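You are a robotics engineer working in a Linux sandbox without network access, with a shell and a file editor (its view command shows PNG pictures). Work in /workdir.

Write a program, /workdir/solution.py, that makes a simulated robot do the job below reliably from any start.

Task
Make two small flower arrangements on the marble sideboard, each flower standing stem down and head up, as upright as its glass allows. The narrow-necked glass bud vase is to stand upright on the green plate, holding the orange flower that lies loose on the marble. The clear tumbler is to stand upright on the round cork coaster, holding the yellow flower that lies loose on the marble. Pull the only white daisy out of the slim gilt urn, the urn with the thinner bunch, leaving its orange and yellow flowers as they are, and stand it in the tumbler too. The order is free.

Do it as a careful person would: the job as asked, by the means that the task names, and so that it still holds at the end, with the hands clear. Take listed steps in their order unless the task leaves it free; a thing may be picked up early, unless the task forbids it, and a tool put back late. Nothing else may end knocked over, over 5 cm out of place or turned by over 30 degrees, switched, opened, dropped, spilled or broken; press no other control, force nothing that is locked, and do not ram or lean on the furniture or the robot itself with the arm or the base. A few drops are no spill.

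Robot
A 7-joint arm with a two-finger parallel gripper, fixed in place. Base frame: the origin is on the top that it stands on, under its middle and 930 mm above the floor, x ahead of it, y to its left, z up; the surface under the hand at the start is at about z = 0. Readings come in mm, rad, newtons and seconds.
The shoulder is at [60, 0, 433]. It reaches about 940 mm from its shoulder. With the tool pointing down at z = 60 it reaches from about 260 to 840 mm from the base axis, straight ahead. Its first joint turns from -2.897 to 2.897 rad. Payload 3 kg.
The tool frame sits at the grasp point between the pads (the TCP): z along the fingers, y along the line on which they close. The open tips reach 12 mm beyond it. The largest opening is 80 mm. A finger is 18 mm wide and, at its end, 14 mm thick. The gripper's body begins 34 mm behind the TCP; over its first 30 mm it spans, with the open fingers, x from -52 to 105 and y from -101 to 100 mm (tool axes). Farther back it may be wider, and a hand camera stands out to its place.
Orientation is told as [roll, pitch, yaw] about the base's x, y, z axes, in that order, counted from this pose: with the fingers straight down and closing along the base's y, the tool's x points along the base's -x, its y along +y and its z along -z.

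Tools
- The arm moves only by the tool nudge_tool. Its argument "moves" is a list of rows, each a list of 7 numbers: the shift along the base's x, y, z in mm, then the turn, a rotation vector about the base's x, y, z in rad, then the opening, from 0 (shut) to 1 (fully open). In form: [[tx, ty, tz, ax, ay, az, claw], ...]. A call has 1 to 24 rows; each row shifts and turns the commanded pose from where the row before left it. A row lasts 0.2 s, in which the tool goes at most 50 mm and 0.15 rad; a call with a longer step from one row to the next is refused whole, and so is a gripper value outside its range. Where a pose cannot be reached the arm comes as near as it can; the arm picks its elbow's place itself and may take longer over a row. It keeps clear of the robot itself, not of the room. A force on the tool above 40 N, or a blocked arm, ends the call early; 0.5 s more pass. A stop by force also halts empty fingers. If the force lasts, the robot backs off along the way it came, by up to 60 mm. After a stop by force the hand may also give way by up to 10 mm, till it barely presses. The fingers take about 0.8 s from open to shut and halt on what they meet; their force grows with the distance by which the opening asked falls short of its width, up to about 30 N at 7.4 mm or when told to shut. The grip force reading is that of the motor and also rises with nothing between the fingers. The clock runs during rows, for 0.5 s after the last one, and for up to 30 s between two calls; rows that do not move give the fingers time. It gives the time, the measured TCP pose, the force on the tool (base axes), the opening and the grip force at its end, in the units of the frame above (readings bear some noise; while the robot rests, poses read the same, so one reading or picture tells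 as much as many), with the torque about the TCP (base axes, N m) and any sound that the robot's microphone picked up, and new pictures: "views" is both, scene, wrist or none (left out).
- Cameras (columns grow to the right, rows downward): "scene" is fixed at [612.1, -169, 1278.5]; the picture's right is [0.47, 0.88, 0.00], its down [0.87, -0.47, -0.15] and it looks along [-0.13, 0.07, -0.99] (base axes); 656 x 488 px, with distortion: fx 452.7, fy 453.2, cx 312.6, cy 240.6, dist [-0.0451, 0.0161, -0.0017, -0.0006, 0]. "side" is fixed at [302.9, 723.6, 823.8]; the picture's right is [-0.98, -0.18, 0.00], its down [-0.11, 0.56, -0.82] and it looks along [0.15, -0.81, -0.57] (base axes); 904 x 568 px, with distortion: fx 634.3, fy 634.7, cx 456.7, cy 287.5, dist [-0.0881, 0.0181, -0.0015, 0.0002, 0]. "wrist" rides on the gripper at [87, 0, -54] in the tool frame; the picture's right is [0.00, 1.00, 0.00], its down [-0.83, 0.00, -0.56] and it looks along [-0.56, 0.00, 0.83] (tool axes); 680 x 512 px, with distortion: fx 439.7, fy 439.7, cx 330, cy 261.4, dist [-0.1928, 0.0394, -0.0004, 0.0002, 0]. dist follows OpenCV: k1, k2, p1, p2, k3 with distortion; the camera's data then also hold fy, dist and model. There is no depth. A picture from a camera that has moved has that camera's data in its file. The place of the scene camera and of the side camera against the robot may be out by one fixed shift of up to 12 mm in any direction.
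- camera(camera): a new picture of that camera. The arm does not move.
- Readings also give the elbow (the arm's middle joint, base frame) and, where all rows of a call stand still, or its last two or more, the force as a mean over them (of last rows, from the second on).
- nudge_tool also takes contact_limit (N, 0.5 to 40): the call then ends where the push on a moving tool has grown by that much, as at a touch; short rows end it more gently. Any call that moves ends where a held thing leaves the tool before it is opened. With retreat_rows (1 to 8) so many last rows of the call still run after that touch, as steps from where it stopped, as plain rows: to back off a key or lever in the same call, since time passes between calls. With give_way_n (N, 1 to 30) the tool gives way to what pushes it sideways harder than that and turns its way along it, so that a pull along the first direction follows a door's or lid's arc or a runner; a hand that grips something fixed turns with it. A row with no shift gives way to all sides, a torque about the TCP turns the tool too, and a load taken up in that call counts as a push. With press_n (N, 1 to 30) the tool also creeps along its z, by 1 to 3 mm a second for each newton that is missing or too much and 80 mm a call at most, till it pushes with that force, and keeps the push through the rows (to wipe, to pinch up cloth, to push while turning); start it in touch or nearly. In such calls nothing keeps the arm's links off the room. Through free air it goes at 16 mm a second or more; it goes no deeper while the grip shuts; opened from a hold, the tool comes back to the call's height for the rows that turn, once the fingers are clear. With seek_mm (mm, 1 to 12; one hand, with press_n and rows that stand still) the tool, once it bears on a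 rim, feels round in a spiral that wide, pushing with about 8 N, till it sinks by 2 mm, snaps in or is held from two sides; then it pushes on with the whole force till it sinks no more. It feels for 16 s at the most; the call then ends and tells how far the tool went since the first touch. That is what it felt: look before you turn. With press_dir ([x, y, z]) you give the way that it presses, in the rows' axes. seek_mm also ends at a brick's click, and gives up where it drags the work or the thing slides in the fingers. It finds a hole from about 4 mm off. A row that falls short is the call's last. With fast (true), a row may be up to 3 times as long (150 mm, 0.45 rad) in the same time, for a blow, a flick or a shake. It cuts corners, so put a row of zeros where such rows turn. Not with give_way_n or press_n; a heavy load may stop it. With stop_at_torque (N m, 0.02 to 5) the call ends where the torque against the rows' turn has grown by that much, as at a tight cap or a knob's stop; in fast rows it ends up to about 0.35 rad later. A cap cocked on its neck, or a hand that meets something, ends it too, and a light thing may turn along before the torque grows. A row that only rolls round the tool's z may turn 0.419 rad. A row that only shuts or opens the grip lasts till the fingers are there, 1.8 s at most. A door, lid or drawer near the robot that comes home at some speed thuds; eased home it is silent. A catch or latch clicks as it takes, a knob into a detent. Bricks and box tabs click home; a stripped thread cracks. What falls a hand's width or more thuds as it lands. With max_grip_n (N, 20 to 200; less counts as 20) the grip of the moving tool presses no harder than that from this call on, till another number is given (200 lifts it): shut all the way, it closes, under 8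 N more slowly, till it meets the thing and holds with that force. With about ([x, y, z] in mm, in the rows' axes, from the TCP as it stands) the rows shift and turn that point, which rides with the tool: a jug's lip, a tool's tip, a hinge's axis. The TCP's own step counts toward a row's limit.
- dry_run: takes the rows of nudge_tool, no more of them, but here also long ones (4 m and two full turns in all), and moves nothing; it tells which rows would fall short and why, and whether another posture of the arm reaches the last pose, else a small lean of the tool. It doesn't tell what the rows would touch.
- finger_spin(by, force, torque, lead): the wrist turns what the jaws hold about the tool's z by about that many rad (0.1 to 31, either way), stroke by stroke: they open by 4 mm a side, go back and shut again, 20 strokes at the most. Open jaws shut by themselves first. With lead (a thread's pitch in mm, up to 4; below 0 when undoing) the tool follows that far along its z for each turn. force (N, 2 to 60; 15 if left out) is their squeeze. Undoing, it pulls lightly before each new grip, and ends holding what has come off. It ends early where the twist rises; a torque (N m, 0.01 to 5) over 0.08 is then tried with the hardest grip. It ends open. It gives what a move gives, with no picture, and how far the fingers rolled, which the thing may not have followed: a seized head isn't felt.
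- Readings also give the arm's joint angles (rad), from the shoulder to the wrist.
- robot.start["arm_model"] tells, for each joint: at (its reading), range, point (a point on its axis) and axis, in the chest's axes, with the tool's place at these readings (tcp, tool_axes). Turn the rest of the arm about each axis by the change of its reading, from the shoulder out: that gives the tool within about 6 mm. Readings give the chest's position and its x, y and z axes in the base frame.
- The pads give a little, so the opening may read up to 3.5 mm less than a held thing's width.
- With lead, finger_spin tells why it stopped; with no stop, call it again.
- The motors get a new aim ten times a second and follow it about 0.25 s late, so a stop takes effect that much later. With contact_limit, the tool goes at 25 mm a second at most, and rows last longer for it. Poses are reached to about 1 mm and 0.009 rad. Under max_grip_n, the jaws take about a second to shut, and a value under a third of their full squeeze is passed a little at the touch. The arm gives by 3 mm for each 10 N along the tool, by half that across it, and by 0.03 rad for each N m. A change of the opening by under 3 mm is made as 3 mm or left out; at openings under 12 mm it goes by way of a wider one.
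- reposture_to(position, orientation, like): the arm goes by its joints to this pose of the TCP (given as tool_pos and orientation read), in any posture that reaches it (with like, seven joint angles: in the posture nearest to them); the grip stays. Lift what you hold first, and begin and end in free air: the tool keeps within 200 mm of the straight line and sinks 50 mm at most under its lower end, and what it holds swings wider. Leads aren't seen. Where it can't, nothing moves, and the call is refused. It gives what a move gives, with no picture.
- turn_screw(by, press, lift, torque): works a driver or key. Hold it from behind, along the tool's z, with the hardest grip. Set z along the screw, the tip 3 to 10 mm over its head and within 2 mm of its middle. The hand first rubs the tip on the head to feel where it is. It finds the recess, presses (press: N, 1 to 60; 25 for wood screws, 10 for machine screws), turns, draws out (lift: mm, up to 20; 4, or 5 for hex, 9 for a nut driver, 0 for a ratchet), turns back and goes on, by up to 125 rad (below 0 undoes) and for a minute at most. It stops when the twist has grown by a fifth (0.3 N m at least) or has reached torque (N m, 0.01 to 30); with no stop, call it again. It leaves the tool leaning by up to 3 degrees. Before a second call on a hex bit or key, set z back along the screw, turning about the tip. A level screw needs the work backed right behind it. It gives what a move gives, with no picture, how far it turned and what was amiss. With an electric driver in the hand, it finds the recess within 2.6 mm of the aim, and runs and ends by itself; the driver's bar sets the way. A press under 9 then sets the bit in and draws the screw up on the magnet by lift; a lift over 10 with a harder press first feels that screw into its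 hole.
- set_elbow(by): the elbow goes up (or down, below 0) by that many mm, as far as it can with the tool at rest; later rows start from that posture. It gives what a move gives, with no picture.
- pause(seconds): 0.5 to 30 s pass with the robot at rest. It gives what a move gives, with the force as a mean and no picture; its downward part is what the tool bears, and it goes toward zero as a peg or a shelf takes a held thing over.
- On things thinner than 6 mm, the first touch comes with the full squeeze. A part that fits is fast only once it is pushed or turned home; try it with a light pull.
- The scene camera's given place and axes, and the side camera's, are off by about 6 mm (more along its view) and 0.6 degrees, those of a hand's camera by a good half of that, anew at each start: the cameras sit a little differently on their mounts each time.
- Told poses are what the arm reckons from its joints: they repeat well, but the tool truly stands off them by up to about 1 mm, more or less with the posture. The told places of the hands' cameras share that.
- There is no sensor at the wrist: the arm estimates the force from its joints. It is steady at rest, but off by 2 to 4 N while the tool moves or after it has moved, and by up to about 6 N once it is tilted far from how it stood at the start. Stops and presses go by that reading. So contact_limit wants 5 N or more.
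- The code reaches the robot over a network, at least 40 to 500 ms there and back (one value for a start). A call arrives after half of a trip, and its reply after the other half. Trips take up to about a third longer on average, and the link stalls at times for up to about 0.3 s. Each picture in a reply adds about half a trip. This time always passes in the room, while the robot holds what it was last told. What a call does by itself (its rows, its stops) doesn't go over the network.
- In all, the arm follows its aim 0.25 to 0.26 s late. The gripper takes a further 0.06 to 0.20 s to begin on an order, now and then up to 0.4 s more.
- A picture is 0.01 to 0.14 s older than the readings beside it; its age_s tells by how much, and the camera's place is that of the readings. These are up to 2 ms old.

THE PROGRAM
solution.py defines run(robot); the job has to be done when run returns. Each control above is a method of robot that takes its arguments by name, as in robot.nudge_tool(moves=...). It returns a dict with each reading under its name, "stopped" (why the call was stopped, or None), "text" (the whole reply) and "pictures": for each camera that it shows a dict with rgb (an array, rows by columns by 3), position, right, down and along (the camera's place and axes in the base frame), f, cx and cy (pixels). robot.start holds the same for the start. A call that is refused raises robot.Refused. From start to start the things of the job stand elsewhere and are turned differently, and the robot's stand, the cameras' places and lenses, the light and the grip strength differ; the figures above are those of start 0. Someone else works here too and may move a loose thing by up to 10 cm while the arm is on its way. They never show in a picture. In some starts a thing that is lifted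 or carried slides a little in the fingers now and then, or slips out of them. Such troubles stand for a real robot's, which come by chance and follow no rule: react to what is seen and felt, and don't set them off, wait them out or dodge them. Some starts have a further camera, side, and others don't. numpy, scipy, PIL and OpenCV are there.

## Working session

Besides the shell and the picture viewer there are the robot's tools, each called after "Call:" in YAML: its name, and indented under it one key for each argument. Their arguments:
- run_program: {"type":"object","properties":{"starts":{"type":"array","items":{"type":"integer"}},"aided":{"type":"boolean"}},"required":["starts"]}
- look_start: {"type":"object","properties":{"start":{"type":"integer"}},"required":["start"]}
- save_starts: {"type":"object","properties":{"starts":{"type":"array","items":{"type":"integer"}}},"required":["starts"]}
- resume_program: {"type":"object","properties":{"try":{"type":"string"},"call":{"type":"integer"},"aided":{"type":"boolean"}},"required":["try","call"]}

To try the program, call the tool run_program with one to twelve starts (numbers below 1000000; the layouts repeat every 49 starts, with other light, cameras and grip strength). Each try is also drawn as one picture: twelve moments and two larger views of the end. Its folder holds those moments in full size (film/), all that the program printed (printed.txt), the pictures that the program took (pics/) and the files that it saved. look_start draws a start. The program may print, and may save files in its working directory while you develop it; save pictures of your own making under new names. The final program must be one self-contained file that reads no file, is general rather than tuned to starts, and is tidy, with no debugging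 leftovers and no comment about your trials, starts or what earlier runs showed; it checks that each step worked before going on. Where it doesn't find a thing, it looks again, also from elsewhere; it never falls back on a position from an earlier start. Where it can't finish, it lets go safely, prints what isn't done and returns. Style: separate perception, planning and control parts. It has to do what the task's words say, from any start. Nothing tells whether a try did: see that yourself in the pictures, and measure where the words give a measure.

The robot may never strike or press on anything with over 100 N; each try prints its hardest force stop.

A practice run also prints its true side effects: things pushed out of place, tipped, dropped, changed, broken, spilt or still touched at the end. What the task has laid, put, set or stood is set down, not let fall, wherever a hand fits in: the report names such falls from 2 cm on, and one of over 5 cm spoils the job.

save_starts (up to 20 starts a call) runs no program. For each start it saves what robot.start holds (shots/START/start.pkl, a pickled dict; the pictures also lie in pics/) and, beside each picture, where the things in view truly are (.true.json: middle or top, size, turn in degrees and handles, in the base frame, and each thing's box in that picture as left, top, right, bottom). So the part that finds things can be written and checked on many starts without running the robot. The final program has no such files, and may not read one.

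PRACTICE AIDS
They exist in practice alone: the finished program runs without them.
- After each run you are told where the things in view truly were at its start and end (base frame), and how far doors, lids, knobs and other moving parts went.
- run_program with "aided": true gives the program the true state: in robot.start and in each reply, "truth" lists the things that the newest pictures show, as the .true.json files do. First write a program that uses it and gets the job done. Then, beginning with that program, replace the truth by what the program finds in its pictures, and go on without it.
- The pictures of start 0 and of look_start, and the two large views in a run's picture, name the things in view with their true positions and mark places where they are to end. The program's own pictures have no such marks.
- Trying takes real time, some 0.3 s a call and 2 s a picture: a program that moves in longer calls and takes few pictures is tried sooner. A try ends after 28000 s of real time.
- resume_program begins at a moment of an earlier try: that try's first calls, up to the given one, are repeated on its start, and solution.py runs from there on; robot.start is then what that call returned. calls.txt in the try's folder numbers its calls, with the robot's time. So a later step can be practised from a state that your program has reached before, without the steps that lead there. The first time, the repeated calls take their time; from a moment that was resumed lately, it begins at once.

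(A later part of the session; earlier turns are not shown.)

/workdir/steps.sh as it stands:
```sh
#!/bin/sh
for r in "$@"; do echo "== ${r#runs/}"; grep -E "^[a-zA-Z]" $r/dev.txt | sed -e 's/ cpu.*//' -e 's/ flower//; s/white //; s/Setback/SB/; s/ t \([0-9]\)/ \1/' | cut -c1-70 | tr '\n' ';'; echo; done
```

```bash
cd /workdir && cat src/36_moves.py
```

```text
# =============================================================================
# Planning: where to look from
# =============================================================================

CAMERA_AT, CAMERA_ALONG = np.array([86.7, 0.0, -53.7]), unit([-0.562, 0.0, 0.827])
AROUND = np.radians(np.arange(0, 360, 15))
SIGHT_PAST_FINGERS, SIGHT_PAST_BLOOM = 0.12, 0.39    # how far above the picture's middle to aim


def camera_pose(eye, along, right, raised=SIGHT_PAST_FINGERS):
    """The tool pose that puts the wrist camera at a point, sighting along a direction."""
    axes = tool_axes(along, right) @ tool_axes(turn(CLOSING, raised) @ CAMERA_ALONG, CLOSING).T
    return make_pose(axes, eye - axes @ CAMERA_AT)


def lookout_pose(azimuth):
    """A pose high and close to the robot's own axis, from which it sees as far as it can reach."""
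    return camera_pose(heading(azimuth) * 280 + UP * 800, leaning(azimuth, 0.42), heading(azimuth), 0.15)


def look_options(layout, target, distance, hand, tilts, ignore=(), unlike=(), raised=SIGHT_PAST_FINGERS):
    """Poses from which the wrist camera sees a target with bare marble behind it.

    Sights like those of some earlier views are avoided; things to ignore may be in the way of the sight.
    """
    room, sight_room = room_of(layout), room_of(layout, [*ignore, PLATE, COASTER])
    options = []
    for tilt, tilt_cost in tilts:
        for azimuth in AROUND[::2] if tilt else AROUND[:1]:
            along = leaning(azimuth, tilt)
            eye, ground = target - along * distance, target + along * target[2] / np.cos(tilt)
            if eye @ layout.marble.along < 60:
                continue
            line = np.linspace(eye, ground, 30)
            gap = min(sight_room.distance(line).min(), stand_distance(line).min() + 20)
            cost = tilt_cost + 3 * np.clip(1 - gap / 60, 0, 2) ** 2 + 3 * (not layout.marble.holds(ground, 30))
            cost += sum(8 * max(1 - angle_between(along, target - view.eye) / 0.7, 0) for view in unlike)
            for roll in AROUND[::3]:
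                right = turn(along, roll) @ heading(azimuth + np.pi / 2)
                pose = camera_pose(eye, along, right, raised)
                same_roll = sum(0.5 * (1 + right @ view.pose[:3, 0]) for view in unlike[-2:])
                options.append(Manoeuvre([Leg(pose, room, hand)], cost + same_roll + 0.3 * (1 + pose[2, 2])))
    return options


# =============================================================================
# Planning: moving a glass
# =============================================================================

APPROACH_OPENING = {VASE: 64.0, TUMBLER: 36.0}
SPINS = np.radians([0, 25, -25, 50, -50, 80, -80, 110, -110, 145, -145])
HOOK_DEPTH, HOOK_PULL = 16.0, 22.0      # how far a finger reaches past the tumbler's rim, and then draws it


@dataclass
class Grip:
    """The poses by which the open hand comes to shut on a glass, and the one in which it would hold it upright."""
    poses: list
    opening: float
    upright: np.ndarray
    cost: float


def pinch(axes, point):
    """The tool pose with some axes that has the middle of its pads at a point."""
    return make_pose(axes, point - axes[:, 2] * PAD_MIDDLE)


def glass_approach(glass, grip):
    """The two poses by which the open hand comes to a grip, and leaves it."""
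    if glass is VASE:
        return shifted(grip, -grip[:3, 2] * 50 + UP * 20), shifted(grip, -grip[:3, 2] * 25)
    return shifted(grip, -grip[:3, 2] * 30 + UP * 40), shifted(grip, UP * 30)


def on_wall(foot, axes, outward):
    """The tool pose, near some axes, that holds the tumbler's wall on one side."""
    axes = turn(np.cross(UP, outward), TUMBLER_TAPER) @ axes
    return pinch(axes, foot + outward * (TUMBLER.radius - 1.6) + UP * (TUMBLER.height - 11))


def plain_grips(glass, foot):
    """Grips on the vase's neck or the tumbler's wall, tilted so that the camera keeps looking down on the rim."""
    for azimuth, tilt in product(AROUND, np.radians([0, 15, 25, 35, 45, 55] + [68, 80] * (glass is VASE))):
        axes = tool_axes(leaning(azimuth, tilt), heading(azimuth - np.pi / 2))
        on_neck = pinch(axes, foot + UP * (glass.height - 20))
        for pose in [on_neck] if glass is VASE else [on_wall(foot, axes, side * axes[:, 1]) for side in (1, -1)]:
            yield Grip([*glass_approach(glass, pose), pose], APPROACH_OPENING[glass], pose, 1.2 * (tilt - 0.2) ** 2)


def hooking_grips(foot):
    """Grips on a far-off tumbler: a finger hooks the near rim and tips the glass into the wide open hand."""
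    for aside, tilt, side in product(np.radians([0, 12, -12, 24, -24]), np.radians([38, 44]), (1, -1)):
        azimuth = bearing(foot - SHOULDER) + aside
        away, along = heading(azimuth), leaning(azimuth, tilt)
        axes = tool_axes(along, away * side)
        rim = foot + UP * TUMBLER.height - away * (TUMBLER.radius - 3.0)
        hook = make_pose(axes, rim - axes[:, 1] * side * FULL_OPENING / 2 + along * (HOOK_DEPTH - TIP_REACH))
        poses = [shifted(hook, shift) for shift in (UP * 60 - away * 25, UP * 35, 0.0, -away * HOOK_PULL)]
        yield Grip(poses, FULL_OPENING, on_wall(foot, tool_axes(-UP, away * side), -away), 4.0)


def glass_picks(layout, glass, goal):
    """Legs: those of a grip, and the glass lifted."""
    foot, contents = layout.places[glass], layout.kinds_in(glass)
    whole_room, room, free_room = room_of(layout), room_of(layout, [glass]), room_of(layout, [glass, *contents])
    options = []
    for grip in [*plain_grips(glass, foot), *(hooking_grips(foot) if glass is TUMBLER and not contents else ())]:
        open_hand, full_hand = Hand(grip.opening), Hand(20.0, glass_load(layout, glass, grip.upright), near_top=True)
        at_goal = min(spin_cost(spin) + stretch_cost(greatest_bend(carried(grip.upright, foot, goal, spin)))
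                      for spin in SPINS)
        legs = [Leg(pose, room if k else whole_room, open_hand) for k, pose in enumerate(grip.poses)]
        lifted = Leg(shifted(grip.poses[-1], UP * 20), free_room, full_hand)
        options.append(Manoeuvre(legs + [lifted], grip.cost + at_goal / 2, grip))
    return options


def spin_cost(spin):
    return 0.15 * spin ** 2


def carried(pose, foot, place, spin):
    """The tool's pose once the foot of the glass that it holds is at a place, spun about the upright."""
    return shifted(turned_about(pose, about_z(spin), foot), place - foot)


def glass_carries(layout, glass, held, load, pose, goal):
    """Ways to carry a glass upright to a goal, no higher than need be; held is its frame in the tool frame.

    Some first draw it back, from afar or from under a bunch.
    The last four legs: over the goal, set down, and two by which the open hand leaves.
    """
    carrying, setting, leaving = Hand(20.0, load, near_top=True), Hand(20.0), Hand(APPROACH_OPENING[glass])
    aloft = [glass, *layout.kinds_in(glass)]
    room, low_room = room_of(layout, aloft), room_of(layout, [*aloft, PLATE, COASTER])
    axis, foot = (pose @ held)[:3, 2:].T
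    upright, across = turned_about(pose, turn_between(axis, UP), foot), unit(np.cross(goal - foot, UP))
    options = []
    for spin in SPINS:
        down = carried(upright, foot, goal, spin)
        far, near = glass_approach(glass, down)
        ending = [Leg(down, room, setting), Leg(near, room, leaving), Leg(far, room, leaving)]
        if not np.isfinite(least_cost(Manoeuvre(ending))):
            continue
        for height, detour, drawn in product((40.0, 80.0, 125.0, 185.0), (0, 70, -70, 140, -140), (0, 50, 170)):
            start, end = at_height(foot - heading(bearing(pose[:3, 2])) * drawn, height), at_height(goal, height)
            middle = (start + end) / 2 + across * detour
            route = [start, (start + middle) / 2, middle, (middle + end) / 2, end]
            legs = [Leg(carried(upright, foot, place, spin * k / 4), room if drawn and not k else low_room, carrying)
                    for k, place in enumerate(route)]
            cost = spin_cost(spin) + (height - 40) / 25 + (abs(detour) + drawn) / 150
            cost += 5 * (not layout.marble.holds(middle, 60))
            options.append(Manoeuvre([Leg(pose, low_room, setting)] + legs + ending, cost))
    return options


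def held_frame(grip, foot):
    """The frame of a glass in that of the tool that holds it."""
    return np.linalg.inv(shifted(grip.upright, -foot))


def plan_glass_pick(layout, glass, goal, now, failed=()):
    """The pick from which a glass can best be carried to a goal."""
    def carry(pick):
        held, load = held_frame(pick.note, layout.places[glass]), glass_load(layout, glass, pick.note.upright)
        return cheapest(glass_carries(layout, glass, held, load, pick.poses[-1], goal), pick.last_joints, stay=True)
    return best_with_sequel(ranked(shunning(glass_picks(layout, glass, goal), failed), now, 16), carry)


# =============================================================================
# Planning: moving a flower
# =============================================================================

STEM_OPENING = 32.0
OPEN_TIPS = np.array([(x, side * (STEM_OPENING / 2 + 14), TIP_REACH) for x in (-9, 9) for side in (-1, 1)])
DAISY_HOLD_IN_URN = 218.0
HOVER = 4.0     # the height of a stem's tip over a glass's floor while it is moved sideways


@dataclass(frozen=True)
class Seat:
    """How a flower is brought to rest in its glass. Radii count towards the wall that it leans on."""
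    tip_radius: float
    lean: float
    way_in: tuple       # the tip's radius above the glass, low in it, and before the last slow stretch


# The straight yellow flower stays up by the tumbler's wall if no gap is left there: it is eased a little beyond it.
# The daisy's bent stem is steady only across the tumbler, with its tip in the floor's far corner and its bend down.
SEATS = {ORANGE: Seat(0.0, 0.0, (0.0, 0.0, 0.0)),
         YELLOW: Seat(33.7, 0.055, (12.0, 20.0, 27.0)),
         DAISY: Seat(-30.5, 0.68, (-4.0, -25.0, -29.0))}
AS_PICKED = Flower.pointing(YELLOW, [-YELLOW.hold, 0, PAD_MIDDLE], np.array([1.0, 0, 0]), UP)


@dataclass
class Stance:
    """A flower as it is to stand, and the way from its glass's axis to the wall that it rests on."""
    flower: Flower
    out: np.ndarray
    cost: float = 0.0


def stem_picks(layout, flower):
    """Picks of a flower that lies, or leans in a glass, with the camera on the side of its head.

    Legs: before the stem, at it, and two by which the flower comes free of the marble or the glass.
    """
    glass, stem = layout.holder_of(flower), flower.upper_axis
    room, hand = room_of(layout, [flower.kind]), Hand(STEM_OPENING, near_top=glass is None)
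    square = tool_axes(-np.cross(stem, np.cross(UP, stem)), np.cross(stem, UP))
    rolls = np.radians([0, 12, -12, 24, -24]) if glass is None else wrap(AROUND)
    options = []
    for pitch in np.radians([0, 10, -10, 20]):
        for roll in rolls:
            for nearer in (0.0, 10.0):
                axes = turn(stem, roll) @ turn(square[:, 1], -pitch) @ square
                grip = pinch(axes, flower.at(flower.kind.hold - nearer))
                tips = to_base(grip, OPEN_TIPS)
                raised = max((layout.surface(tips) + 2.0 - tips[:, 2]).max(), 0.0)
                if raised > 5.0:
                    continue
                grip = shifted(grip, -axes[:, 2] * raised)
                full = Hand(5.0, NO_LOAD if glass else flower_load(flower.in_frame(grip)), near_top=True)
                loose = shifted(grip, flower.axis * 22 + UP * 6 if glass else UP * 35)
                free = shifted(loose, UP * (glass.depth if glass else 35))
                legs = [Leg(shifted(grip, -axes[:, 2] * 70), room, hand), Leg(grip, room, hand),
                        Leg(loose, room, hand), Leg(free, room, full)]
                cost = 12 * pitch ** 2 + (8 if glass is None else 1) * roll ** 2 + nearer / 10 + raised / 3
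                options.append(Manoeuvre(legs, cost))
    return options


def urn_picks(layout, daisy):
    """Picks of the daisy's stem from over the middle of the bunch, with the camera on top.

    Legs: before the stem, at it, drawn out of the holder, above the bunch.
    """
    room, hand = room_of(layout, [DAISY]), Hand(STEM_OPENING)
    options = []
    for aside in np.radians([0, 8, -8, 16, -16, 25, -25]):
        azimuth = bearing(daisy.frame[:3, 0]) + aside
        for pitch in np.radians([30, 34, 38, 42]):
            along = leaning(azimuth, np.pi / 2 - pitch)
            grip = pinch(tool_axes(along, np.cross(along, daisy.upper_axis)), daisy.at(DAISY_HOLD_IN_URN))
            lifts = [HOLDER_TOP - HOLDER_FLOOR + 15, BUNCH_TOP - HOLDER_FLOOR + 25]
            shifts = [UP * 14 - heading(azimuth) * 35, 0.0] + [UP * lift for lift in lifts]
            legs = [Leg(shifted(grip, shift), room, hand) for shift in shifts]
            options.append(Manoeuvre(legs, 3 * aside ** 2 + 6 * (pitch - np.radians(30))))
    return options


def plan_flower_pick(layout, flower, now, failed=()):
    picks = urn_picks if layout.holder_of(flower) is SLIM_URN else stem_picks
    return cheapest(shunning(picks(layout, flower), failed), now)


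def realigned(poses, old, new):
    """Poses that were planned round one estimate of a flower, moved to another."""
    hold = old.at(old.kind.hold)
    matrix, shift = turn_between(old.upper_axis, new.upper_axis), new.at(new.kind.hold) - hold
    return [shifted(turned_about(pose, matrix, hold), shift) for pose in poses]


def pinched(held):
    """A flower in the tool frame, once the closing pads have turned and pushed its stem into their plane."""
    stem = held.upper_axis
    between = held.head + stem * ((UP * PAD_MIDDLE - held.head) @ stem)
    motion = turned_about(np.eye(4), turn_between(stem, stem * [1, 0, 1]), between)
    return held.moved(shifted(motion, -between * [0, 1, 0]))


def crowding(layout, flower):
    """How unwelcome it is that a flower in the tumbler is so near to the other one, or to the vase."""
    low, cost = np.linspace(0, 100, 11), 0.0
    for other in (layout.flowers[kind] for kind in layout.kinds_in(TUMBLER)):
        stems = np.linalg.norm(flower.at(low)[:, None] - other.at(low), axis=-1).min()
        cost += 20 * max(1 - stems / 28, 0) ** 2 + 3 * (max(95 - level_gap(flower.head, other.head), 0) / 20) ** 2
    if layout.knows(VASE):
        cost += 6 * max(1 - level_gap(flower.head, layout.places[VASE]) / 260, 0) ** 2
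    return cost + 4 * (not layout.marble.holds(flower.head, 60))


def stances(layout, held):
    """The ways in which a held flower may stand in its glass; the yellow one best with the pads square to the wall."""
    kind, glass, seat = held.kind, GLASS_FOR[held.kind], SEATS[held.kind]
    floor = layout.places[glass] + UP * glass.floor
    fingers = bearing(held.frame[2, :2])
    found = []
    for azimuth in AROUND:
        out = heading(azimuth)
        tip, axis = floor + out * seat.tip_radius, -leaning(azimuth + np.pi, seat.lean)
        for spin in np.radians([0, 15, -15, 40, -40, 180, 165, -165, 140, -140]) if kind is YELLOW else [fingers]:
            flower = Flower.pointing(kind, tip, axis, heading(azimuth + spin - fingers))
            cost = crowding(layout, flower) if glass is TUMBLER else 0.0
            found.append(Stance(flower, out, cost + 14 * np.sin(spin) ** 2 * (kind is YELLOW)))
    return found


def insertion(layout, held, stance, rooms=None):
    """Legs: the tip above the glass, low in it, hovering over its floor, and at its place."""
    kind, seat = held.kind, SEATS[held.kind]
    room, open_room = rooms or insertion_rooms(layout, kind)
    down = stance.flower.frame @ np.linalg.inv(held.frame)
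    above, low, hovering = (shifted(down, stance.out * (radius - seat.tip_radius) + UP * height)
                            for radius, height in zip(seat.way_in, (GLASS_FOR[kind].depth + 24, 14.0, HOVER)))
    full, upper = Hand(5.0, flower_load(held), True), Hand(5.0, flower_load(held, kind.hold))
    legs = [Leg(above, open_room, full), Leg(low, open_room, full), Leg(hovering, room, upper), Leg(down, room, upper)]
    return Manoeuvre(legs, stance.cost, stance)


def insertion_rooms(layout, kind):
    return room_of(layout, [kind]), room_of(layout, [kind, GLASS_FOR[kind], PLATE, COASTER])


def retreats(layout, kind, pose):
    """Ways for the open hand to leave a flower; the yellow one back and down, from under a head that might sink."""
    room, hand, options = room_of(layout, [kind]), Hand(), []
    back = -pose[:3, 2]
    if kind is not YELLOW:
        clear = shifted(pose, back * 75)
        for rise in (130.0, 90.0, 50.0):
            legs = [Leg(stop, room, hand) for stop in (pose, clear, shifted(clear, UP * rise))]
            options.append(Manoeuvre(legs, (130 - rise) / 60))
        return options
    for sink in (45.0, 25.0, 0.0):
        clear = shifted(pose, heading(bearing(back)) * 75 - UP * sink)
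        for aside in (0.0, 0.35, -0.35, 0.7, -0.7):
            for length in (140.0, 100.0, 60.0, 10.0):
                away = shifted(clear, heading(bearing(back) + aside) * length)
                legs = [Leg(stop, room, hand) for stop in (pose, clear, away, shifted(away, UP * (130 + sink)))]
                options.append(Manoeuvre(legs, 2 * aside ** 2 + (45 - sink) / 30 + (140 - length) / 50))
    return options


def plan_insertion(layout, held, now):
    """The best way to stand a held flower in its glass and to get away; the daisy leaves room for the yellow flower."""
    def sequel(option):
        retreat = cheapest(retreats(layout, held.kind, option.poses[-1]), option.last_joints, stay=True)
        if retreat and held.kind is DAISY and not layout.is_done(YELLOW):
            after = replace(layout, flowers={DAISY: option.note.flower})
            second = plan_insertion(after, AS_PICKED, option.joints)
            retreat.cost += second.cost / 2 if second else 20.0
        return retreat
    rooms = insertion_rooms(layout, held.kind)
    options = [insertion(layout, held, stance, rooms) for stance in stances(layout, held)]
    return best_with_sequel(ranked(options, now, 10), sequel, 0.3)


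def lay_downs(layout, held):
    """Ways to lay a held flower on the bare marble. Legs: above its place, at it, the open hand risen."""
    room, full, empty = room_of(layout), Hand(5.0, flower_load(held), near_top=True), Hand(STEM_OPENING)
    in_tool, span = tool_axes(held.head - held.tip, CLOSING), norm(held.head - held.tip)
    options = []
    for tip in Chart.over(layout.marble, 90.0).points.reshape(-1, 3) + UP * STEM_RADIUS:
        for azimuth in AROUND[::3]:
            chord = heading(azimuth) * span + UP * (RESTING_HEAD - STEM_RADIUS)
            if layout.marble.holds([tip, tip + chord], 90).all():
                axes = tool_axes(chord, heading(azimuth - np.pi / 2)) @ in_tool.T
                down = make_pose(axes, tip - axes @ held.tip)
                above = shifted(down, UP * 70)
                options.append(Manoeuvre([Leg(above, room, full), Leg(down, room, full), Leg(above, room, empty)]))
    return options
```

```bash
cd /workdir && cat src/15_things.py src/32_room.py
```

```text
# =============================================================================
# The things and their sizes
# =============================================================================

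@dataclass(frozen=True)
class Round:
    """A round thing, known in pictures by the circle of its upper edge."""
    name: str
    radius: float
    height: float
    floor: float    # height of the face that it carries things on
    rings: tuple    # its outline, as rings: inner, outer, low, high, rounding

    @property
    def depth(self):
        return self.height - self.floor


@dataclass(frozen=True)
class Urn:
    name: str
    looks: tuple    # where petals are, and are not: inner, outer, height, weight
    rings: tuple


@dataclass(frozen=True)
class Kind:
    """A kind of flower. Lengths run along the stem from its tip."""
    name: str
    length: float   # to the middle of the head
    knee: float     # to the bend in the stem
    bend: float
    hold: float     # to where the fingers take it
    most_lean: float    # at which it counts as standing well in its glass

    def points(self, distance):
        """Points of the stem, in the flower's frame."""
        upper = np.maximum(np.asarray(distance, float) - self.knee, 0)
        return np.stack([upper * np.sin(self.bend), 0 * upper, distance - upper * (1 - np.cos(self.bend))], axis=-1)

    def ring(self, distance, radius, count):
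        """Points round the upper stem, in the flower's frame."""
        return self.points(distance) + circle_points(np.zeros(3), radius, count) @ turn([0, 1, 0], self.bend).T


VASE = Round('bud vase', 11.0, 149.7, 12.0, ((0, 15, 0, 68, 20), (0, 0, 60, 138, 14)))
TUMBLER = Round('tumbler', 38.8, 91.2, 12.0, ((0, 38, 0, 90, 3),))
PLATE = Round('green plate', 99.2, 19.5, 6.0, ((0, 96, 0, 4, 3), (75, 97, 0, 17, 3)))
COASTER = Round('cork coaster', 50.3, 3.0, 6.0, ((0, 48, 0, 4, 2),))
SWAY = Round('room that a flower may fall into', 0.0, 0.0, 0.0, ((0, 150, 130, 240, 45),))
SUPPORT = {TUMBLER: COASTER, VASE: PLATE}
OFF_CENTRE = {PLATE: 16.0, COASTER: 13.0}   # how far from its middle a glass may stand
TUMBLER_TAPER, RIM_WIDTH = 0.06, 4.5

SLIM_URN = Urn('slim urn', ((100, 128, 360, 1.0), (72, 92, 235, 0.8), (142, 165, 350, -0.8), (0, 55, 250, -1.0)),
               ((0, 72, 0, 100, 5), (0, 70, 120, 240, 30), (0, 108, 290, 300, 36), (116, 116, 330, 366, 31)))
FULL_URN = Urn('full urn', ((120, 155, 340, 1.0), (0, 45, 5, 0.7), (190, 220, 340, -0.9), (75, 105, 0, -0.4)),
               ((0, 72, 0, 100, 5), (0, 80, 130, 240, 35), (0, 0, 330, 330, 182)))
HOLDER_FLOOR, HOLDER_TOP, BUNCH_TOP = 184.0, 236.0, 397.0
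HOLDER_PLAY = 0.016     # the lean of a stem in its hole of the urn's holder

ORANGE = Kind('orange flower', 222.0, 120.0, 0.0, 172.0, 0.3)
YELLOW = Kind('yellow flower', 222.0, 120.0, 0.0, 172.0, 0.3)
DAISY = Kind('white daisy', 262.0, 120.0, 0.218, 208.0, 0.77)
GLASS_FOR = {DAISY: TUMBLER, YELLOW: TUMBLER, ORANGE: VASE}
STEM_RADIUS, HEAD_RADIUS = 2.5, 33.0
LEAF_DEPTH = 30.0       # the leaves begin this far below the middle of a head
DISC_RISE, DISC_RADIUS = 4.0, 8.5       # the daisy's yellow disc, above the middle of its head
RESTING_HEAD = 22.5     # the middle of a lying flower's head above the marble
MARBLE_DEPTH, WORK_LENGTH = 692.0, 1000.0
MIRROR_FRAME = 62.0     # how far the mirror's frame stands out from the wall
SCONCE_AT = (-690.0, 110.0)     # along the wall from the slim urn, and out from the wall
SCONCE_RING = (0, 290, 590, 1100, 20)


@dataclass
class Flower:
    """A flower's frame has its origin at the tip, z up the stem and x the way that the stem bends."""
    kind: Kind
    frame: np.ndarray

    @classmethod
    def pointing(cls, kind, tip, axis, bend_way):
        return cls(kind, make_pose(tool_axes(axis, np.cross(axis, bend_way)), tip))

    @property
    def tip(self):
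        return self.frame[:3, 3]

    @property
    def axis(self):
        return self.frame[:3, 2]

    @property
    def upper_axis(self):
        return self.axis * np.cos(self.kind.bend) + self.frame[:3, 0] * np.sin(self.kind.bend)

    @property
    def head(self):
        return self.at(self.kind.length)

    def at(self, distance):
        return to_base(self.frame, self.kind.points(distance))

    def moved(self, pose):
        return Flower(self.kind, pose @ self.frame)

    def in_frame(self, pose):
        return self.moved(np.linalg.inv(pose))

    def outline(self):
        """Convex bodies that cover the head and the stem."""
        kind = self.kind
        head = [kind.ring(kind.length + rise, radius, 16) for rise, radius in ((10, 20), (2, 36), (-LEAF_DEPTH, 18))]
        stem = [kind.ring(distance, 3 * STEM_RADIUS, 6) for distance in (0, kind.knee, kind.hold)]
        return [to_base(self.frame, np.vstack(rings)) for rings in (head, stem)]


@dataclass
class Marble:
    """The sideboard's top: a strip between the wall and the front edge."""
    outward: np.ndarray
    front: float

    @property
    def back(self):
        return self.front - MARBLE_DEPTH

    @property
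    def along(self):
        """The way along the wall that lies ahead of the robot."""
        across = np.cross(UP, self.outward)
        return across * np.sign(across[0])

    def holds(self, points, margin=0.0):
        depth = np.asarray(points) @ self.outward
        return (depth > self.back + margin) & (depth < self.front - margin)


@dataclass
class Layout:
    """Where things are believed to be. A place is the middle of a thing's foot."""
    marble: Marble = None
    urns: dict = field(default_factory=dict)
    places: dict = field(default_factory=dict)
    flowers: dict = field(default_factory=dict)
    held: object = None     # the glass, or the kind of flower, that is in the hand

    def surface(self, points):
        """The height of the marble, the coaster or the plate under some points."""
        heights = np.zeros(np.shape(points)[:-1])
        for support in SUPPORT.values():
            if support in self.places:
                out = np.linalg.norm((points - self.places[support])[..., :2], axis=-1) / support.radius
                heights = np.where(out < 1, np.interp(out, [0.65, 1], [support.floor, support.height]), heights)
        return heights

    def floor_of(self, holder):
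        """The middle and the radius of the floor on which stems stand in a glass or urn."""
        if holder is SLIM_URN:
            return self.urns[holder] + UP * HOLDER_FLOOR, 45.0
        return self.places[holder] + UP * holder.floor, 31.0 if holder is TUMBLER else 24.0

    def holder_of(self, flower):
        """The glass or urn that a flower stands in, if any."""
        if flower.axis[2] > 0.5:
            for glass in filter(self.knows, SUPPORT):
                if level_gap(flower.tip, self.places[glass]) < 48 and flower.tip[2] < glass.height:
                    return glass
            if flower.tip[2] > HOLDER_FLOOR - 10 and level_gap(flower.tip, self.urns[SLIM_URN]) < 60:
                return SLIM_URN
        return None

    def kinds_in(self, glass):
        return [kind for kind, flower in self.flowers.items() if self.holder_of(flower) is glass]

    def knows(self, thing):
        return thing in self.urns or thing in self.places or thing in self.flowers

    def is_done(self, thing):
        """Whether a glass stands on its support, or a flower upright in its glass."""
        if thing in SUPPORT:
            support = SUPPORT[thing]
            return (self.knows(thing) and self.knows(support)
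                    and level_gap(self.places[thing], self.places[support]) < OFF_CENTRE[support])
        return (thing in self.kinds_in(GLASS_FOR[thing])
                and angle_between(self.flowers[thing].axis, UP) < thing.most_lean)


# =============================================================================
# Planning: clearance
# =============================================================================

# Balls that cover the arm: link, centre in the link's frame, radius.
ARM_BALLS = np.array([
    (0, 0, -65, 0, 66), (1, 0, 0, 65, 66), (1, 0, -60, 30, 66), (1, 0, -130, 0, 64), (1, 0, -190, 0, 62),
    (2, 0, 0, -80, 62), (2, 35, 25, -40, 62), (2, 82, 55, 0, 64),
    (3, 0, 0, 55, 64), (3, -40, 45, 25, 62), (3, -82, 100, 0, 62),
    (4, 0, 0, -235, 62), (4, 0, 30, -190, 56), (4, 0, 65, -145, 44), (4, 0, 85, -100, 38), (4, 0, 88, -55, 40),
    (4, 0, 80, 0, 58), (4, 0, 35, 0, 54),
    (5, 0, 0, 5, 54), (5, 45, 12, 0, 54), (5, 88, 38, 0, 52), (5, 88, -15, 0, 50)], float)
ARM_LINKS = ARM_BALLS[:, 0].astype(int)
TRUNK_BALLS, LIMB_BALLS, WRIST_BALLS = slice(0, 5), slice(0, 16), slice(13, None)

# Balls that cover the gripper's body and its camera, in the tool frame.
PALM_BALLS = np.array(
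    [(0, y, -52, 21) for y in np.linspace(-84, 84, 7)] + [(0, y, -84, 28) for y in np.linspace(-78, 78, 5)]
    + [(-36, 0, -60, 27), (92, 0, -65, 22), (56, 0, -82, 13), (0, 0, -135, 48), (0, -62, -128, 32), (0, 75, -112, 22)])
FULL_OPENING = 80.0
PAD_MIDDLE, TIP_REACH = 3.0, 12.0   # how far beyond the TCP the middles and the ends of the pads lie
NO_LOAD = np.zeros((0, 4))

# The robot's own stand, foot and camera pole.
STAND_MIDDLE, STAND_HALF = np.array([-22.0, 42.0, 0.0]), np.array([175.0, 175.0, 102.0])
POLE_AT, POLE_RADIUS = np.array([-150.0, 170.0]), 30.0
FOOT_BALLS = np.array([(25, 0, 150, 115), (60, 0, 240, 70), (60, 0, 310, 68), (60, 0, 380, 66)], float)
CEILING = 1120.0


class Hand:
    """The gripper at some opening, with what it holds, as balls in the tool frame."""

    def __init__(self, opening=FULL_OPENING, load=NO_LOAD, near_top=False):
        half = opening / 2
        fingers = [(0, side * (half + 7), 3, 11.5) for side in (1, -1)]
        fingers += [(0, side * (half + 15), -18, 15) for side in (1, -1)]
        self.balls = np.vstack([PALM_BALLS, fingers, load])
        self.top_slack = np.zeros(len(self.balls))
        self.top_slack[len(PALM_BALLS):] = 25.0 if near_top else 0.0


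class Room:
    """What the arm must keep off: rings about upright axes, rods, the marble and the wall."""

    def __init__(self, rings=(), rods=(), wall=None):
        self.rings = np.array(rings, np.float32).reshape(-1, 7)   # x, y, inner, outer, low, high, rounding
        self.rods = np.array(rods, np.float32).reshape(-1, 7)     # one end, other end, radius
        self.wall = wall                                          # normal into the room, offset

    def distance(self, points):
        """From points to the nearest thing that stands on the marble or behind it."""
        points = np.asarray(points, np.float32)
        x, y, z = (points[..., k, None] for k in range(3))
        nearest = CEILING - points[..., 2]
        if self.wall is not None:
            nearest = np.minimum(nearest, points @ self.wall[0] - self.wall[1])
        if len(self.rings):
            cx, cy, inner, outer, low, high, rounding = self.rings.T
            out = np.sqrt((x - cx) ** 2 + (y - cy) ** 2)
            side = np.maximum(np.where(inner > 0, inner, -outer) - out, out - outer)
            over = np.maximum(low - z, z - high)
            gap = np.sqrt(np.maximum(side, 0) ** 2 + np.maximum(over, 0) ** 2) + np.minimum(np.maximum(side, over), 0)
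            nearest = np.minimum(nearest, (gap - rounding).min(axis=-1))
        if len(self.rods):
            ax, ay, az, bx, by, bz, radius = self.rods.T
            x, y, z, bx, by, bz = x - ax, y - ay, z - az, bx - ax, by - ay, bz - az
            part = np.clip((x * bx + y * by + z * bz) / (bx * bx + by * by + bz * bz + 1e-6), 0, 1)
            gap = np.sqrt((x - part * bx) ** 2 + (y - part * by) ** 2 + (z - part * bz) ** 2)
            nearest = np.minimum(nearest, (gap - radius).min(axis=-1))
        return nearest


def stand_distance(points):
    beyond = np.abs(points - STAND_MIDDLE) - STAND_HALF
    box = np.linalg.norm(np.maximum(beyond, 0), axis=-1) + np.minimum(beyond.max(-1), 0)
    return np.minimum(box, np.linalg.norm(points[..., :2] - POLE_AT, axis=-1) - POLE_RADIUS)


def ball_gap(centres, radii, other_centres, other_radii):
    """The least gap between two sets of balls, for each of n postures."""
    squared = ((centres ** 2).sum(-1)[:, :, None] + (other_centres ** 2).sum(-1)[:, None, :]
               - 2 * centres @ other_centres.transpose(0, 2, 1))
    return (np.sqrt(np.maximum(squared, 0)) - radii[:, None] - other_radii).min(axis=(1, 2))


def hand_clearance(centres, room, hand):
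    free = np.minimum(np.minimum(room.distance(centres), stand_distance(centres)), centres[..., 2] + hand.top_slack)
    return (free - hand.balls[:, 3]).min(axis=-1)


def ball_centres(joints, hand):
    """Where the balls of the arm and those of the hand are, for each posture."""
    axes, origins = link_frames(joints)
    arm = origins[:, ARM_LINKS] + np.einsum('nkij,kj->nki', axes[:, ARM_LINKS], ARM_BALLS[:, 1:4])
    return arm, origins[:, 6:7] + hand.balls[:, :3] @ axes[:, 6].transpose(0, 2, 1)


def clearance(joints, room, hand):
    """The free space in mm round the arm and round the hand, for each posture."""
    arm, tool = ball_centres(joints, hand)
    radii, foot = ARM_BALLS[:, 4], FOOT_BALLS[None, :, :3]
    arm_free = (np.minimum(np.minimum(room.distance(arm), stand_distance(arm)), arm[..., 2]) - radii).min(axis=1)
    arm_free = np.minimum.reduce([
        arm_free, ball_gap(arm[:, WRIST_BALLS], radii[WRIST_BALLS], arm[:, TRUNK_BALLS], radii[TRUNK_BALLS]),
        ball_gap(arm[:, WRIST_BALLS], radii[WRIST_BALLS], foot, FOOT_BALLS[:, 3])])
    hand_free = np.minimum.reduce([
        hand_clearance(tool, room, hand), ball_gap(tool, hand.balls[:, 3], foot, FOOT_BALLS[:, 3]),
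        ball_gap(tool, hand.balls[:, 3], arm[:, LIMB_BALLS], radii[LIMB_BALLS] - 12)])
    return arm_free, hand_free


def robot_outline(joints, opening):
    """Convex bodies that cover what a camera may see of the robot."""
    fingers = [(0, side * (opening / 2 + out), z, radius) for side in (1, -1)
               for out, z, radius in ((6, 5, 12), (7, -5, 13), (14, -16, 15), (22, -27, 16))]
    hand = Hand(opening)
    hand.balls = np.vstack([PALM_BALLS, fingers])
    arm, tool = ball_centres(joints, hand)
    balls = [*zip(arm[0], ARM_BALLS[:, 4] + 8), *zip(tool[0], hand.balls[:, 3])]
    balls += zip(FOOT_BALLS[:, :3], FOOT_BALLS[:, 3])
    stand = STAND_MIDDLE + (STAND_HALF + 8) * list(product(np.linspace(-1, 1, 5), np.linspace(-1, 1, 5), (0, 1)))
    return [ball_points(centre, radius) for centre, radius in balls] + [stand]


def urn_outlines(layout):
    return [np.vstack([ball_points(centre, rounding)
                       for z in (low, high) for centre in circle_points(place + UP * z, outer, 16)])
            for urn, place in layout.urns.items() for _, outer, low, high, rounding in urn.rings]


def room_of(layout, without=()):
    """The obstacles of a layout, but for the named things."""
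    rings, rods = [], []
    for thing, place in [*layout.urns.items(), *layout.places.items()]:
        if thing not in without:
            rings += [(place[0], place[1], inner, outer, low + place[2], high + place[2], rounding)
                      for inner, outer, low, high, rounding in thing.rings]
    for kind, flower in layout.flowers.items():
        if kind not in without:
            stands = layout.holder_of(flower) in SUPPORT
            low, knee = flower.at([TUMBLER.height * stands, kind.knee])
            leaves, head = flower.at([kind.length - LEAF_DEPTH + 8, kind.length])
            rods += [(*low, *knee, STEM_RADIUS), (*knee, *head, STEM_RADIUS), (*leaves, *head, 14.0),
                     (*head, *head, HEAD_RADIUS + (3 if stands else -5))]
    marble = layout.marble
    sconce = (marble.along * (layout.urns[SLIM_URN] @ marble.along + SCONCE_AT[0])
              + marble.outward * (marble.back + SCONCE_AT[1]))
    return Room(rings + [(*sconce[:2], *SCONCE_RING)], rods, (marble.outward, marble.back + MIRROR_FRAME))


def blind_room(marble):
    """What is kept clear of till the urns are found: all but a narrow space high round the robot."""
    sconce = -420 * marble.along - 375 * marble.outward
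    rings = [(0, 0, 260, 1500, 0, 450, 20), (0, 0, 490, 1500, 0, 1500, 20), (*sconce[:2], *SCONCE_RING)]
    return Room(rings, wall=(marble.outward, min(marble.back + MIRROR_FRAME + 20, -400)))


def glass_load(layout, glass, pose):
    """Balls, in the frame of a tool pose, that cover a glass and the heads of the flowers in it."""
    foot = layout.places[glass]
    if glass is VASE:
        balls = [(foot + UP * z, r) for z, r in ((55, 36), (100, 18))]
        balls += [(p, 14) for p in circle_points(foot + UP * 13, 22, 6)]
    else:
        balls = [(p, 19) for z in (18, 72) for p in circle_points(foot + UP * z, 23, 7)]
    heads = [(layout.flowers[kind].head, HEAD_RADIUS - 8) for kind in layout.kinds_in(glass)]
    return np.array([(*to_local(pose, centre), radius) for centre, radius in heads + balls])


def flower_load(held, beyond=0.0):
    """Balls that cover a flower given in the tool frame, from some distance along its stem on."""
    stem = held.at(np.arange(beyond + 3, held.kind.hold - 10, 14.0))
    return np.vstack([np.column_stack([stem, np.full(len(stem), 3.0)]), [*held.head, HEAD_RADIUS - 8]])
```

```bash
cd /workdir && cat src/34_search.py; cat runs/042_start112/dev.txt | cut -c1-200 | tail -70
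```

```text
# =============================================================================
# Planning: choosing a posture and a way to it
# =============================================================================

@dataclass
class Leg:
    """A straight move of the tool to a pose."""
    pose: np.ndarray
    room: Room
    hand: Hand


@dataclass
class Manoeuvre:
    """Straight moves that begin at the first leg's pose; cost tells how unwelcome it is."""
    legs: list
    cost: float = 0.0
    note: object = None
    joints: np.ndarray = None       # the posture to begin in, once chosen
    last_joints: np.ndarray = None

    @property
    def poses(self):
        return [leg.pose for leg in self.legs]


LEAST_ARM_GAP, LEAST_HAND_GAP, LEAST_JOINT_MARGIN, LEAST_BEND = 12.0, 3.0, 0.08, 0.68
GOOD_ENOUGH = 0.2
JOINT_WEIGHT = np.array([1.0, 1.0, 0.8, 0.8, 0.5, 0.5, 0.3])


def tightness(gap, wanted, least):
    """A cost that grows as a gap falls below the wanted one, and is infinite below the least."""
    return np.where(gap < least, np.inf, (np.maximum(wanted - gap, 0) / (wanted - least)) ** 2)


def hand_cost(gap):
    return 4 * tightness(gap, 30.0, LEAST_HAND_GAP)


def stretch_cost(bend):
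    return 3 * tightness(bend, 1.1, LEAST_BEND)


def posture_cost(track, room, hand):
    """The worst costs along a track (steps, n, 7): of the arm, the hand, the joints' ends and the stretch."""
    arm_gap, hand_gap = (gap.reshape(track.shape[:2]).min(0) for gap in clearance(track.reshape(-1, 7), room, hand))
    return np.array([4 * tightness(arm_gap, 55.0, LEAST_ARM_GAP), hand_cost(hand_gap),
                     3 * tightness(joint_margin(track).min(0), 0.4, LEAST_JOINT_MARGIN),
                     stretch_cost(track[..., 3].min(0))])


def rehearse(legs, joints, budget):
    """The cost of the legs from each of some postures, and the postures at their end.

    A posture is given up as soon as it costs more than its budget.
    """
    worst = posture_cost(joints[None], legs[0].room, legs[0].hand)
    last = joints.copy()
    for before, leg in zip(legs, legs[1:]):
        alive = np.flatnonzero(worst.sum(0) < budget)
        if not len(alive):
            break
        track, miss = follow(last[alive], poses_between(before.pose, leg.pose, 25.0, 0.15))
        worst[:, alive] = np.maximum(worst[:, alive], posture_cost(track, leg.room, leg.hand))
        worst[0, alive[miss > 1.5]] = np.inf
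        last[alive] = track[-1]
    return np.where(worst.sum(0) < budget, worst.sum(0), np.inf), last


def least_cost(manoeuvre):
    """A lower bound on a manoeuvre's cost, from the poses of the hand alone."""
    cost = manoeuvre.cost + float(stretch_cost(min(greatest_bend(pose) for pose in manoeuvre.poses)))
    if not np.isfinite(cost):
        return cost
    gap = min(hand_clearance(to_base(leg.pose, leg.hand.balls[:, :3]), leg.room, leg.hand) for leg in manoeuvre.legs)
    return cost + float(hand_cost(gap))


def ranked(manoeuvres, now, count=1, stay=False):
    """The cheapest manoeuvres that the arm can do, each with its posture; with stay, from the posture now.

    The search ends when no manoeuvre that is left can be markedly cheaper.
    """
    queue = [(m.cost, False, k) for k, m in enumerate(manoeuvres)]
    heapq.heapify(queue)
    best = []
    while queue:
        bound, bounded, k = heapq.heappop(queue)
        limit = best[count - 1].cost if len(best) >= count else np.inf
        if not bound < limit - GOOD_ENOUGH:
            break
        option = manoeuvres[k]
        if not bounded:
            heapq.heappush(queue, (least_cost(option), True, k))
            continue
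        joints = now[None] if stay else postures(option.legs[0].pose)
        if not len(joints):
            continue
        cost = option.cost + 0.25 * np.linalg.norm((joints - now) * JOINT_WEIGHT, axis=1)
        cost += 0 if stay else 0.1 * joints[:, 2] ** 2
        effort, last = rehearse(option.legs, joints, limit - cost)
        pick = int(np.argmin(cost + effort))
        if np.isfinite(effort[pick]):
            best.append(Manoeuvre(option.legs, (cost + effort)[pick], option.note, joints[pick], last[pick]))
            best.sort(key=lambda m: m.cost)
    return best[:count]


def cheapest(manoeuvres, now, stay=False):
    return next(iter(ranked(manoeuvres, now, 1, stay)), None)


def shunning(manoeuvres, failed):
    """Makes those manoeuvres dearer that begin near some poses from which a try has failed."""
    for manoeuvre in manoeuvres:
        for pose in failed:
            change = np.linalg.inv(pose) @ manoeuvre.legs[0].pose
            manoeuvre.cost += 2 * max(1 - norm(rotvec(change[:3, :3])) / 0.7, 0) * (norm(change[:3, 3]) < 45)
    return manoeuvres


def best_with_sequel(options, sequel_of, fair_cost=1.0):
    """Of some ranked manoeuvres, the one that costs least together with what has to follow it, at that cost."""
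    best, least = None, np.inf
    for option in options:
        if option.cost + fair_cost >= least:
            break
        sequel = sequel_of(option)
        if sequel is not None and option.cost + sequel.cost < least:
            least = option.cost + sequel.cost
            best = replace(option, cost=least)
    return best


class Transit:
    """Finds a free way between two postures, as a list of postures joined by straight joint motions.

    The way keeps three gaps: to the room, to the marble's top, and to its front edge from within.
    """

    EASE = np.array([30.0, 150.0, 100.0])   # near its ends a way may be as tight as they are

    def __init__(self, start, goal, room, hand, marble, wanted):
        self.ends, self.room, self.hand, self.marble = np.array([start, goal]), room, hand, marble
        self.wanted, self.end_gaps = np.array(wanted), self.gaps(self.ends)
        self.random = np.random.default_rng(1)

    def gaps(self, joints):
        arm_gap, hand_gap = clearance(joints, self.room, self.hand)
        tool = ball_centres(joints, self.hand)[1]
        height = (tool[..., 2] - self.hand.balls[:, 3]).min(axis=1)
        within = self.marble.front - tool[:, -1] @ self.marble.outward if self.marble else np.full(len(joints), 1e3)
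        return np.column_stack([np.minimum(arm_gap - 10, hand_gap), height, within])

    def free(self, joints):
        away = np.linalg.norm((joints[:, None] - self.ends) * JOINT_WEIGHT, axis=2)[..., None]
        needed = np.minimum(self.wanted, (self.end_gaps - 1.5 + self.EASE * away).min(axis=1))
        return (self.gaps(joints) >= needed).all(axis=1)

    def reach(self, a, b):
        """How far the straight way from a to b is free: the posture there, and whether it is b."""
        count = int(np.linalg.norm((b - a) * JOINT_WEIGHT) / 0.03) + 2
        steps = np.linspace(a, b, count)
        blocked = np.flatnonzero(~self.free(steps))
        return (b, True) if not len(blocked) else (steps[max(blocked[0] - 2, 0)], False)

    def grow(self, tree, target):
        nodes, parents = tree
        near = int(np.argmin((((np.array(nodes) - target) * JOINT_WEIGHT) ** 2).sum(1)))
        node, arrived = self.reach(nodes[near], target)
        if arrived or norm(node - nodes[near]) > 0.04:
            nodes.append(node)
            parents.append(near)
            return node, arrived
        return None, False

    def sample(self, tree):
        if self.random.random() < 0.5:
            around = tree[0][self.random.integers(len(tree[0]))]
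        else:
            around = self.ends[0] + self.random.random() * (self.ends[1] - self.ends[0])
        spread = self.random.choice([0.15, 0.3, 0.6])
        return np.clip(around + self.random.normal(size=7) * spread / JOINT_WEIGHT, JOINT_LOW + 0.15, JOINT_HIGH - 0.15)

    def shorten(self, path):
        for _ in range(60):
            if len(path) == 2:
                break
            i, j = sorted(self.random.choice(len(path) - 1, 2, replace=False))
            a = path[i] + self.random.random() * (path[i + 1] - path[i])
            b = path[j] + self.random.random() * (path[j + 1] - path[j])
            if self.reach(a, b)[1]:
                path = path[:i + 1] + [a, b] + path[j + 1:]
        short, i = [path[0]], 0
        while i < len(path) - 1:
            i = next((j for j in range(len(path) - 1, i + 1, -1) if self.reach(path[i], path[j])[1]), i + 1)
            short.append(path[i])
        return short

    def find(self, tries):
        if self.reach(*self.ends)[1]:
            return list(self.ends)
        trees = [([end], [-1]) for end in self.ends]
        for k in range(tries):
            node, _ = self.grow(trees[k % 2], self.sample(trees[k % 2]))
            if node is not None and self.grow(trees[1 - k % 2], node)[1]:
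                halves = []
                for nodes, parents in trees:
                    half, index = [], len(nodes) - 1
                    while index >= 0:
                        half.append(nodes[index])
                        index = parents[index]
                    halves.append(half)
                return self.shorten(halves[0][::-1] + halves[1][1:])
        return None


def find_way(start, goal, room, hand, marble=None):
    """A way with as wide a berth as can be had; given the marble, it keeps the hand above it if it can."""
    for wanted, tries in (((35, 175, 40), 400), ((20, 100, 20), 600), ((20, 0, -np.inf), 600), ((8, 0, -np.inf), 1500)):
        way = Transit(start, goal, room, hand, marble, wanted).find(tries)
        if way is not None:
            return way
    return None


def short_hops(way):
    """Splits a way into hops in which the tool stays near a straight line."""
    hops = []
    for a, b in zip(way, way[1:]):
        count = int(np.ceil(max(np.abs((b - a) * JOINT_WEIGHT).max() / 0.6, 1e-6)))
        hops += list(np.linspace(a, b, count + 1)[1:])
    return hops


      begin a place to look from cost 2.7 posture off 0.02
   [62 look<surveys] t 381 open 31.8
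      match orange flower bud vase 2 0.00 0.00 tilt 7.3 tip [13.  -1.3  0. ] 
      match orange flower None 2 0.41 0.00 tilt 84.8 tip [ 404.2 -784.1    2.5] 
   [63 look<surveys] t 386 open 31.8
   [64 look<surveys] t 392 open 31.8
      match orange flower bud vase 2 0.24 0.00 tilt 12.7 tip [-24.3   5.7   0. ] 
      match orange flower None 2 0.75 0.00 tilt 84.8 tip [-820.3  177.9    2.5] 
      begin a place to look from cost 2.8 posture off 0.03
   [65 look<surveys] t 399 open 31.8
      begin a place to look from cost 4.7 posture off 0.01
   [66 look<surveys] t 405 open 31.8
      match orange flower bud vase 2 0.37 0.00 tilt 11.7 tip [13.1 21.3  0. ] 
      match orange flower None 2 0.69 0.00 tilt 84.8 tip [ 424.7 -782.4    2.5] 
   [67 look<surveys] t 411 open 31.8
      begin a place to look from cost 4.0 posture off 0.01
   [68 look<surveys] t 418 open 31.8
      match orange flower bud vase 2 0.00 0.00 tilt 7.3 tip [13.  -1.3  0. ] 
      match orange flower None 2 0.46 0.00 tilt 84.8 tip [ 430.9 -783.8    2.5] 
   [69 look<surveys] t 422 open 31.8
   [70 look<surveys] t 429 open 31.8
      match orange flower bud vase 2 0.17 0.00 tilt 11.4 tip [-20.2   1.9   0. ] 
      match orange flower None 2 0.74 0.00 tilt 84.8 tip [-837.6  189.1    2.5] 
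      begin a place to look from cost 2.9 posture off 0.02
   [71 look<surveys] t 436 open 31.8
      begin a place to look from cost 4.9 posture off 0.04
   [72 look<surveys] t 441 open 31.8
      match orange flower bud vase 2 0.07 0.01 tilt 7.1 tip [ 12.4 -15.7   0. ] 
      match orange flower None 2 0.50 0.00 tilt 84.8 tip [ 382.4 -784.7    2.5] 
Setback: not found: orange flower.
search  t 441 cpu 53 mount [-1.1  2.9  1.8 -0.5  0.6 -0.2]
   [73 surveys<search] t 448 open 31.8
   [74 surveys<search] t 449 open 31.8
   [75 surveys<search] t 451 open 31.8
      match orange flower bud vase 3 0.06 0.00 tilt 11.4 tip [21.4 12.9  0. ] 
      match orange flower None 3 0.52 0.00 tilt 84.8 tip [ 183.6 -771.2    2.5] 
   [76 look<surveys] t 455 open 31.8
      begin a place to look from cost 2.7 posture off 0.02
   [77 look<surveys] t 460 open 31.8
      match orange flower bud vase 2 0.00 0.00 tilt 7.3 tip [13.  -1.3  0. ] 
      match orange flower None 2 0.44 0.00 tilt 84.8 tip [ 406.7 -783.9    2.5] 
   [78 look<surveys] t 466 open 31.8
   [79 look<surveys] t 472 open 31.8
      match orange flower bud vase 2 0.24 0.00 tilt 12.8 tip [-24.3   6.    0. ] 
      match orange flower None 2 0.59 0.00 tilt 84.8 tip [ 141.4 -772.2    2.5] 
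      begin a place to look from cost 2.8 posture off 0.06
   [80 look<surveys] t 479 open 31.8
      begin a place to look from cost 4.7 posture off 0.01
   [81 look<surveys] t 485 open 31.8
      match orange flower bud vase 2 0.39 0.00 tilt 11.8 tip [13.4 21.1  0. ] 
      match orange flower None 2 0.49 0.00 tilt 84.8 tip [ 168.7 -755.1    2.5] 
   [82 look<surveys] t 491 open 31.8
      begin a place to look from cost 4.0 posture off 0.02
   [83 look<surveys] t 498 open 31.8
      match orange flower bud vase 2 0.00 0.00 tilt 7.3 tip [13.  -1.3  0. ] 
      match orange flower None 2 0.45 0.00 tilt 84.8 tip [ 430.6 -781.5    2.5] 
   [84 look<surveys] t 501 open 31.8
   [85 look<surveys] t 509 open 31.8
      match orange flower bud vase 2 0.16 0.00 tilt 13.9 tip [-24.5   4.7   0. ] 
      match orange flower None 2 0.73 0.00 tilt 84.8 tip [-824.5  181.1    2.5] 
      begin a place to look from cost 2.9 posture off 0.01
   [86 look<surveys] t 516 open 31.8
      begin a place to look from cost 5.0 posture off 0.01
   [87 look<surveys] t 520 open 31.8
      match orange flower bud vase 2 0.07 0.01 tilt 7.8 tip [ 11.5 -16.8   0. ] 
      match orange flower None 2 0.45 0.00 tilt 84.8 tip [ 158.2 -768.4    2.5] 
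Setback: not found: orange flower.
go_to_lookout  t 524 cpu 64 mount [-1.1  2.9  1.8 -0.5  0.6 -0.2]
Not done: the white daisy does not stand upright in the tumbler; the yellow flower does not stand upright in the tumbler; the orange flower does not stand upright in the bud vase.
END t 527.3
```

```bash
cd /workdir && ./steps.sh runs/042_start112 | cut -c1-160 | head -60; grep -n "LOSE\|# plan" runs/042_start11*/dev.txt runs/042_start11*/printed.txt | cut -c1-150; ls runs/042_start112
```

```text
== 042_start112
search  1;pick_glass tumbler 10;place_glass tumbler 46;pick_glass bud vase 58;SB: a move ended early (the held thing left the tool).;place_glass bud vase 90;ins
runs/042_start112/dev.txt:1:# plan 3 {'bud vase': 1, 'white daisy': 8, 'yellow flower': 7}
runs/042_start112/dev.txt:45:# LOSE bud vase at [ 192.6 -483.3  132.6]
runs/042_start112/dev.txt:78:# LOSE white daisy at [ 236.1 -678.3  279.3]
runs/042_start113/dev.txt:1:# plan 3 {'bud vase': 1, 'white daisy': 8, 'yellow flower': 7}
runs/042_start113/dev.txt:45:# LOSE bud vase at [ 223.2 -528.4  132.3]
runs/042_start113/dev.txt:81:# LOSE white daisy at [ 206.2 -628.5  190. ]
runs/042_start113/dev.txt:127:# LOSE yellow flower at [ 260.  -567.   302.1]
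runs/042_start114/dev.txt:1:# plan 3 {'bud vase': 1, 'white daisy': 8, 'yellow flower': 7}
runs/042_start114/dev.txt:45:# LOSE bud vase at [ 179.5 -437.7  132.8]
runs/042_start114/dev.txt:76:# LOSE white daisy at [ 360.  -685.5  301.7]
runs/042_start114/dev.txt:138:# LOSE yellow flower at [ 497.  -533.3  282.5]
runs/042_start115/dev.txt:1:# plan 3 {'bud vase': 1, 'white daisy': 8, 'yellow flower': 7}
runs/042_start115/dev.txt:56:# LOSE bud vase at [588.5 -80.7 132. ]
runs/042_start115/dev.txt:89:# LOSE white daisy at [ 591.4 -273.6  279.1]
runs/042_start115/dev.txt:154:# LOSE yellow flower at [ 673.6 -296.5  385.8]
runs/042_start116/dev.txt:1:# plan 2 {'tumbler': 2, 'yellow flower': 4, 'orange flower': 7}
runs/042_start116/dev.txt:28:# LOSE tumbler at [ 387.7 -742.9  102.6]
runs/042_start116/dev.txt:120:# LOSE yellow flower at [ 297.  -249.2  101.4]
runs/042_start116/dev.txt:177:# LOSE orange flower at [ 539.1 -491.2  349.5]
runs/042_start117/dev.txt:1:# plan 3 {'bud vase': 1, 'white daisy': 8, 'yellow flower': 7}
runs/042_start117/dev.txt:47:# LOSE bud vase at [ 196.2 -405.3  132.1]
runs/042_start117/dev.txt:102:# LOSE white daisy at [ 282.4 -609.5  190.2]
runs/042_start117/dev.txt:146:# LOSE yellow flower at [ 312.  -576.2  354.9]
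calls.txt
dev.txt
film
film.png
log.pkl
pics
printed.txt
solution.py
```

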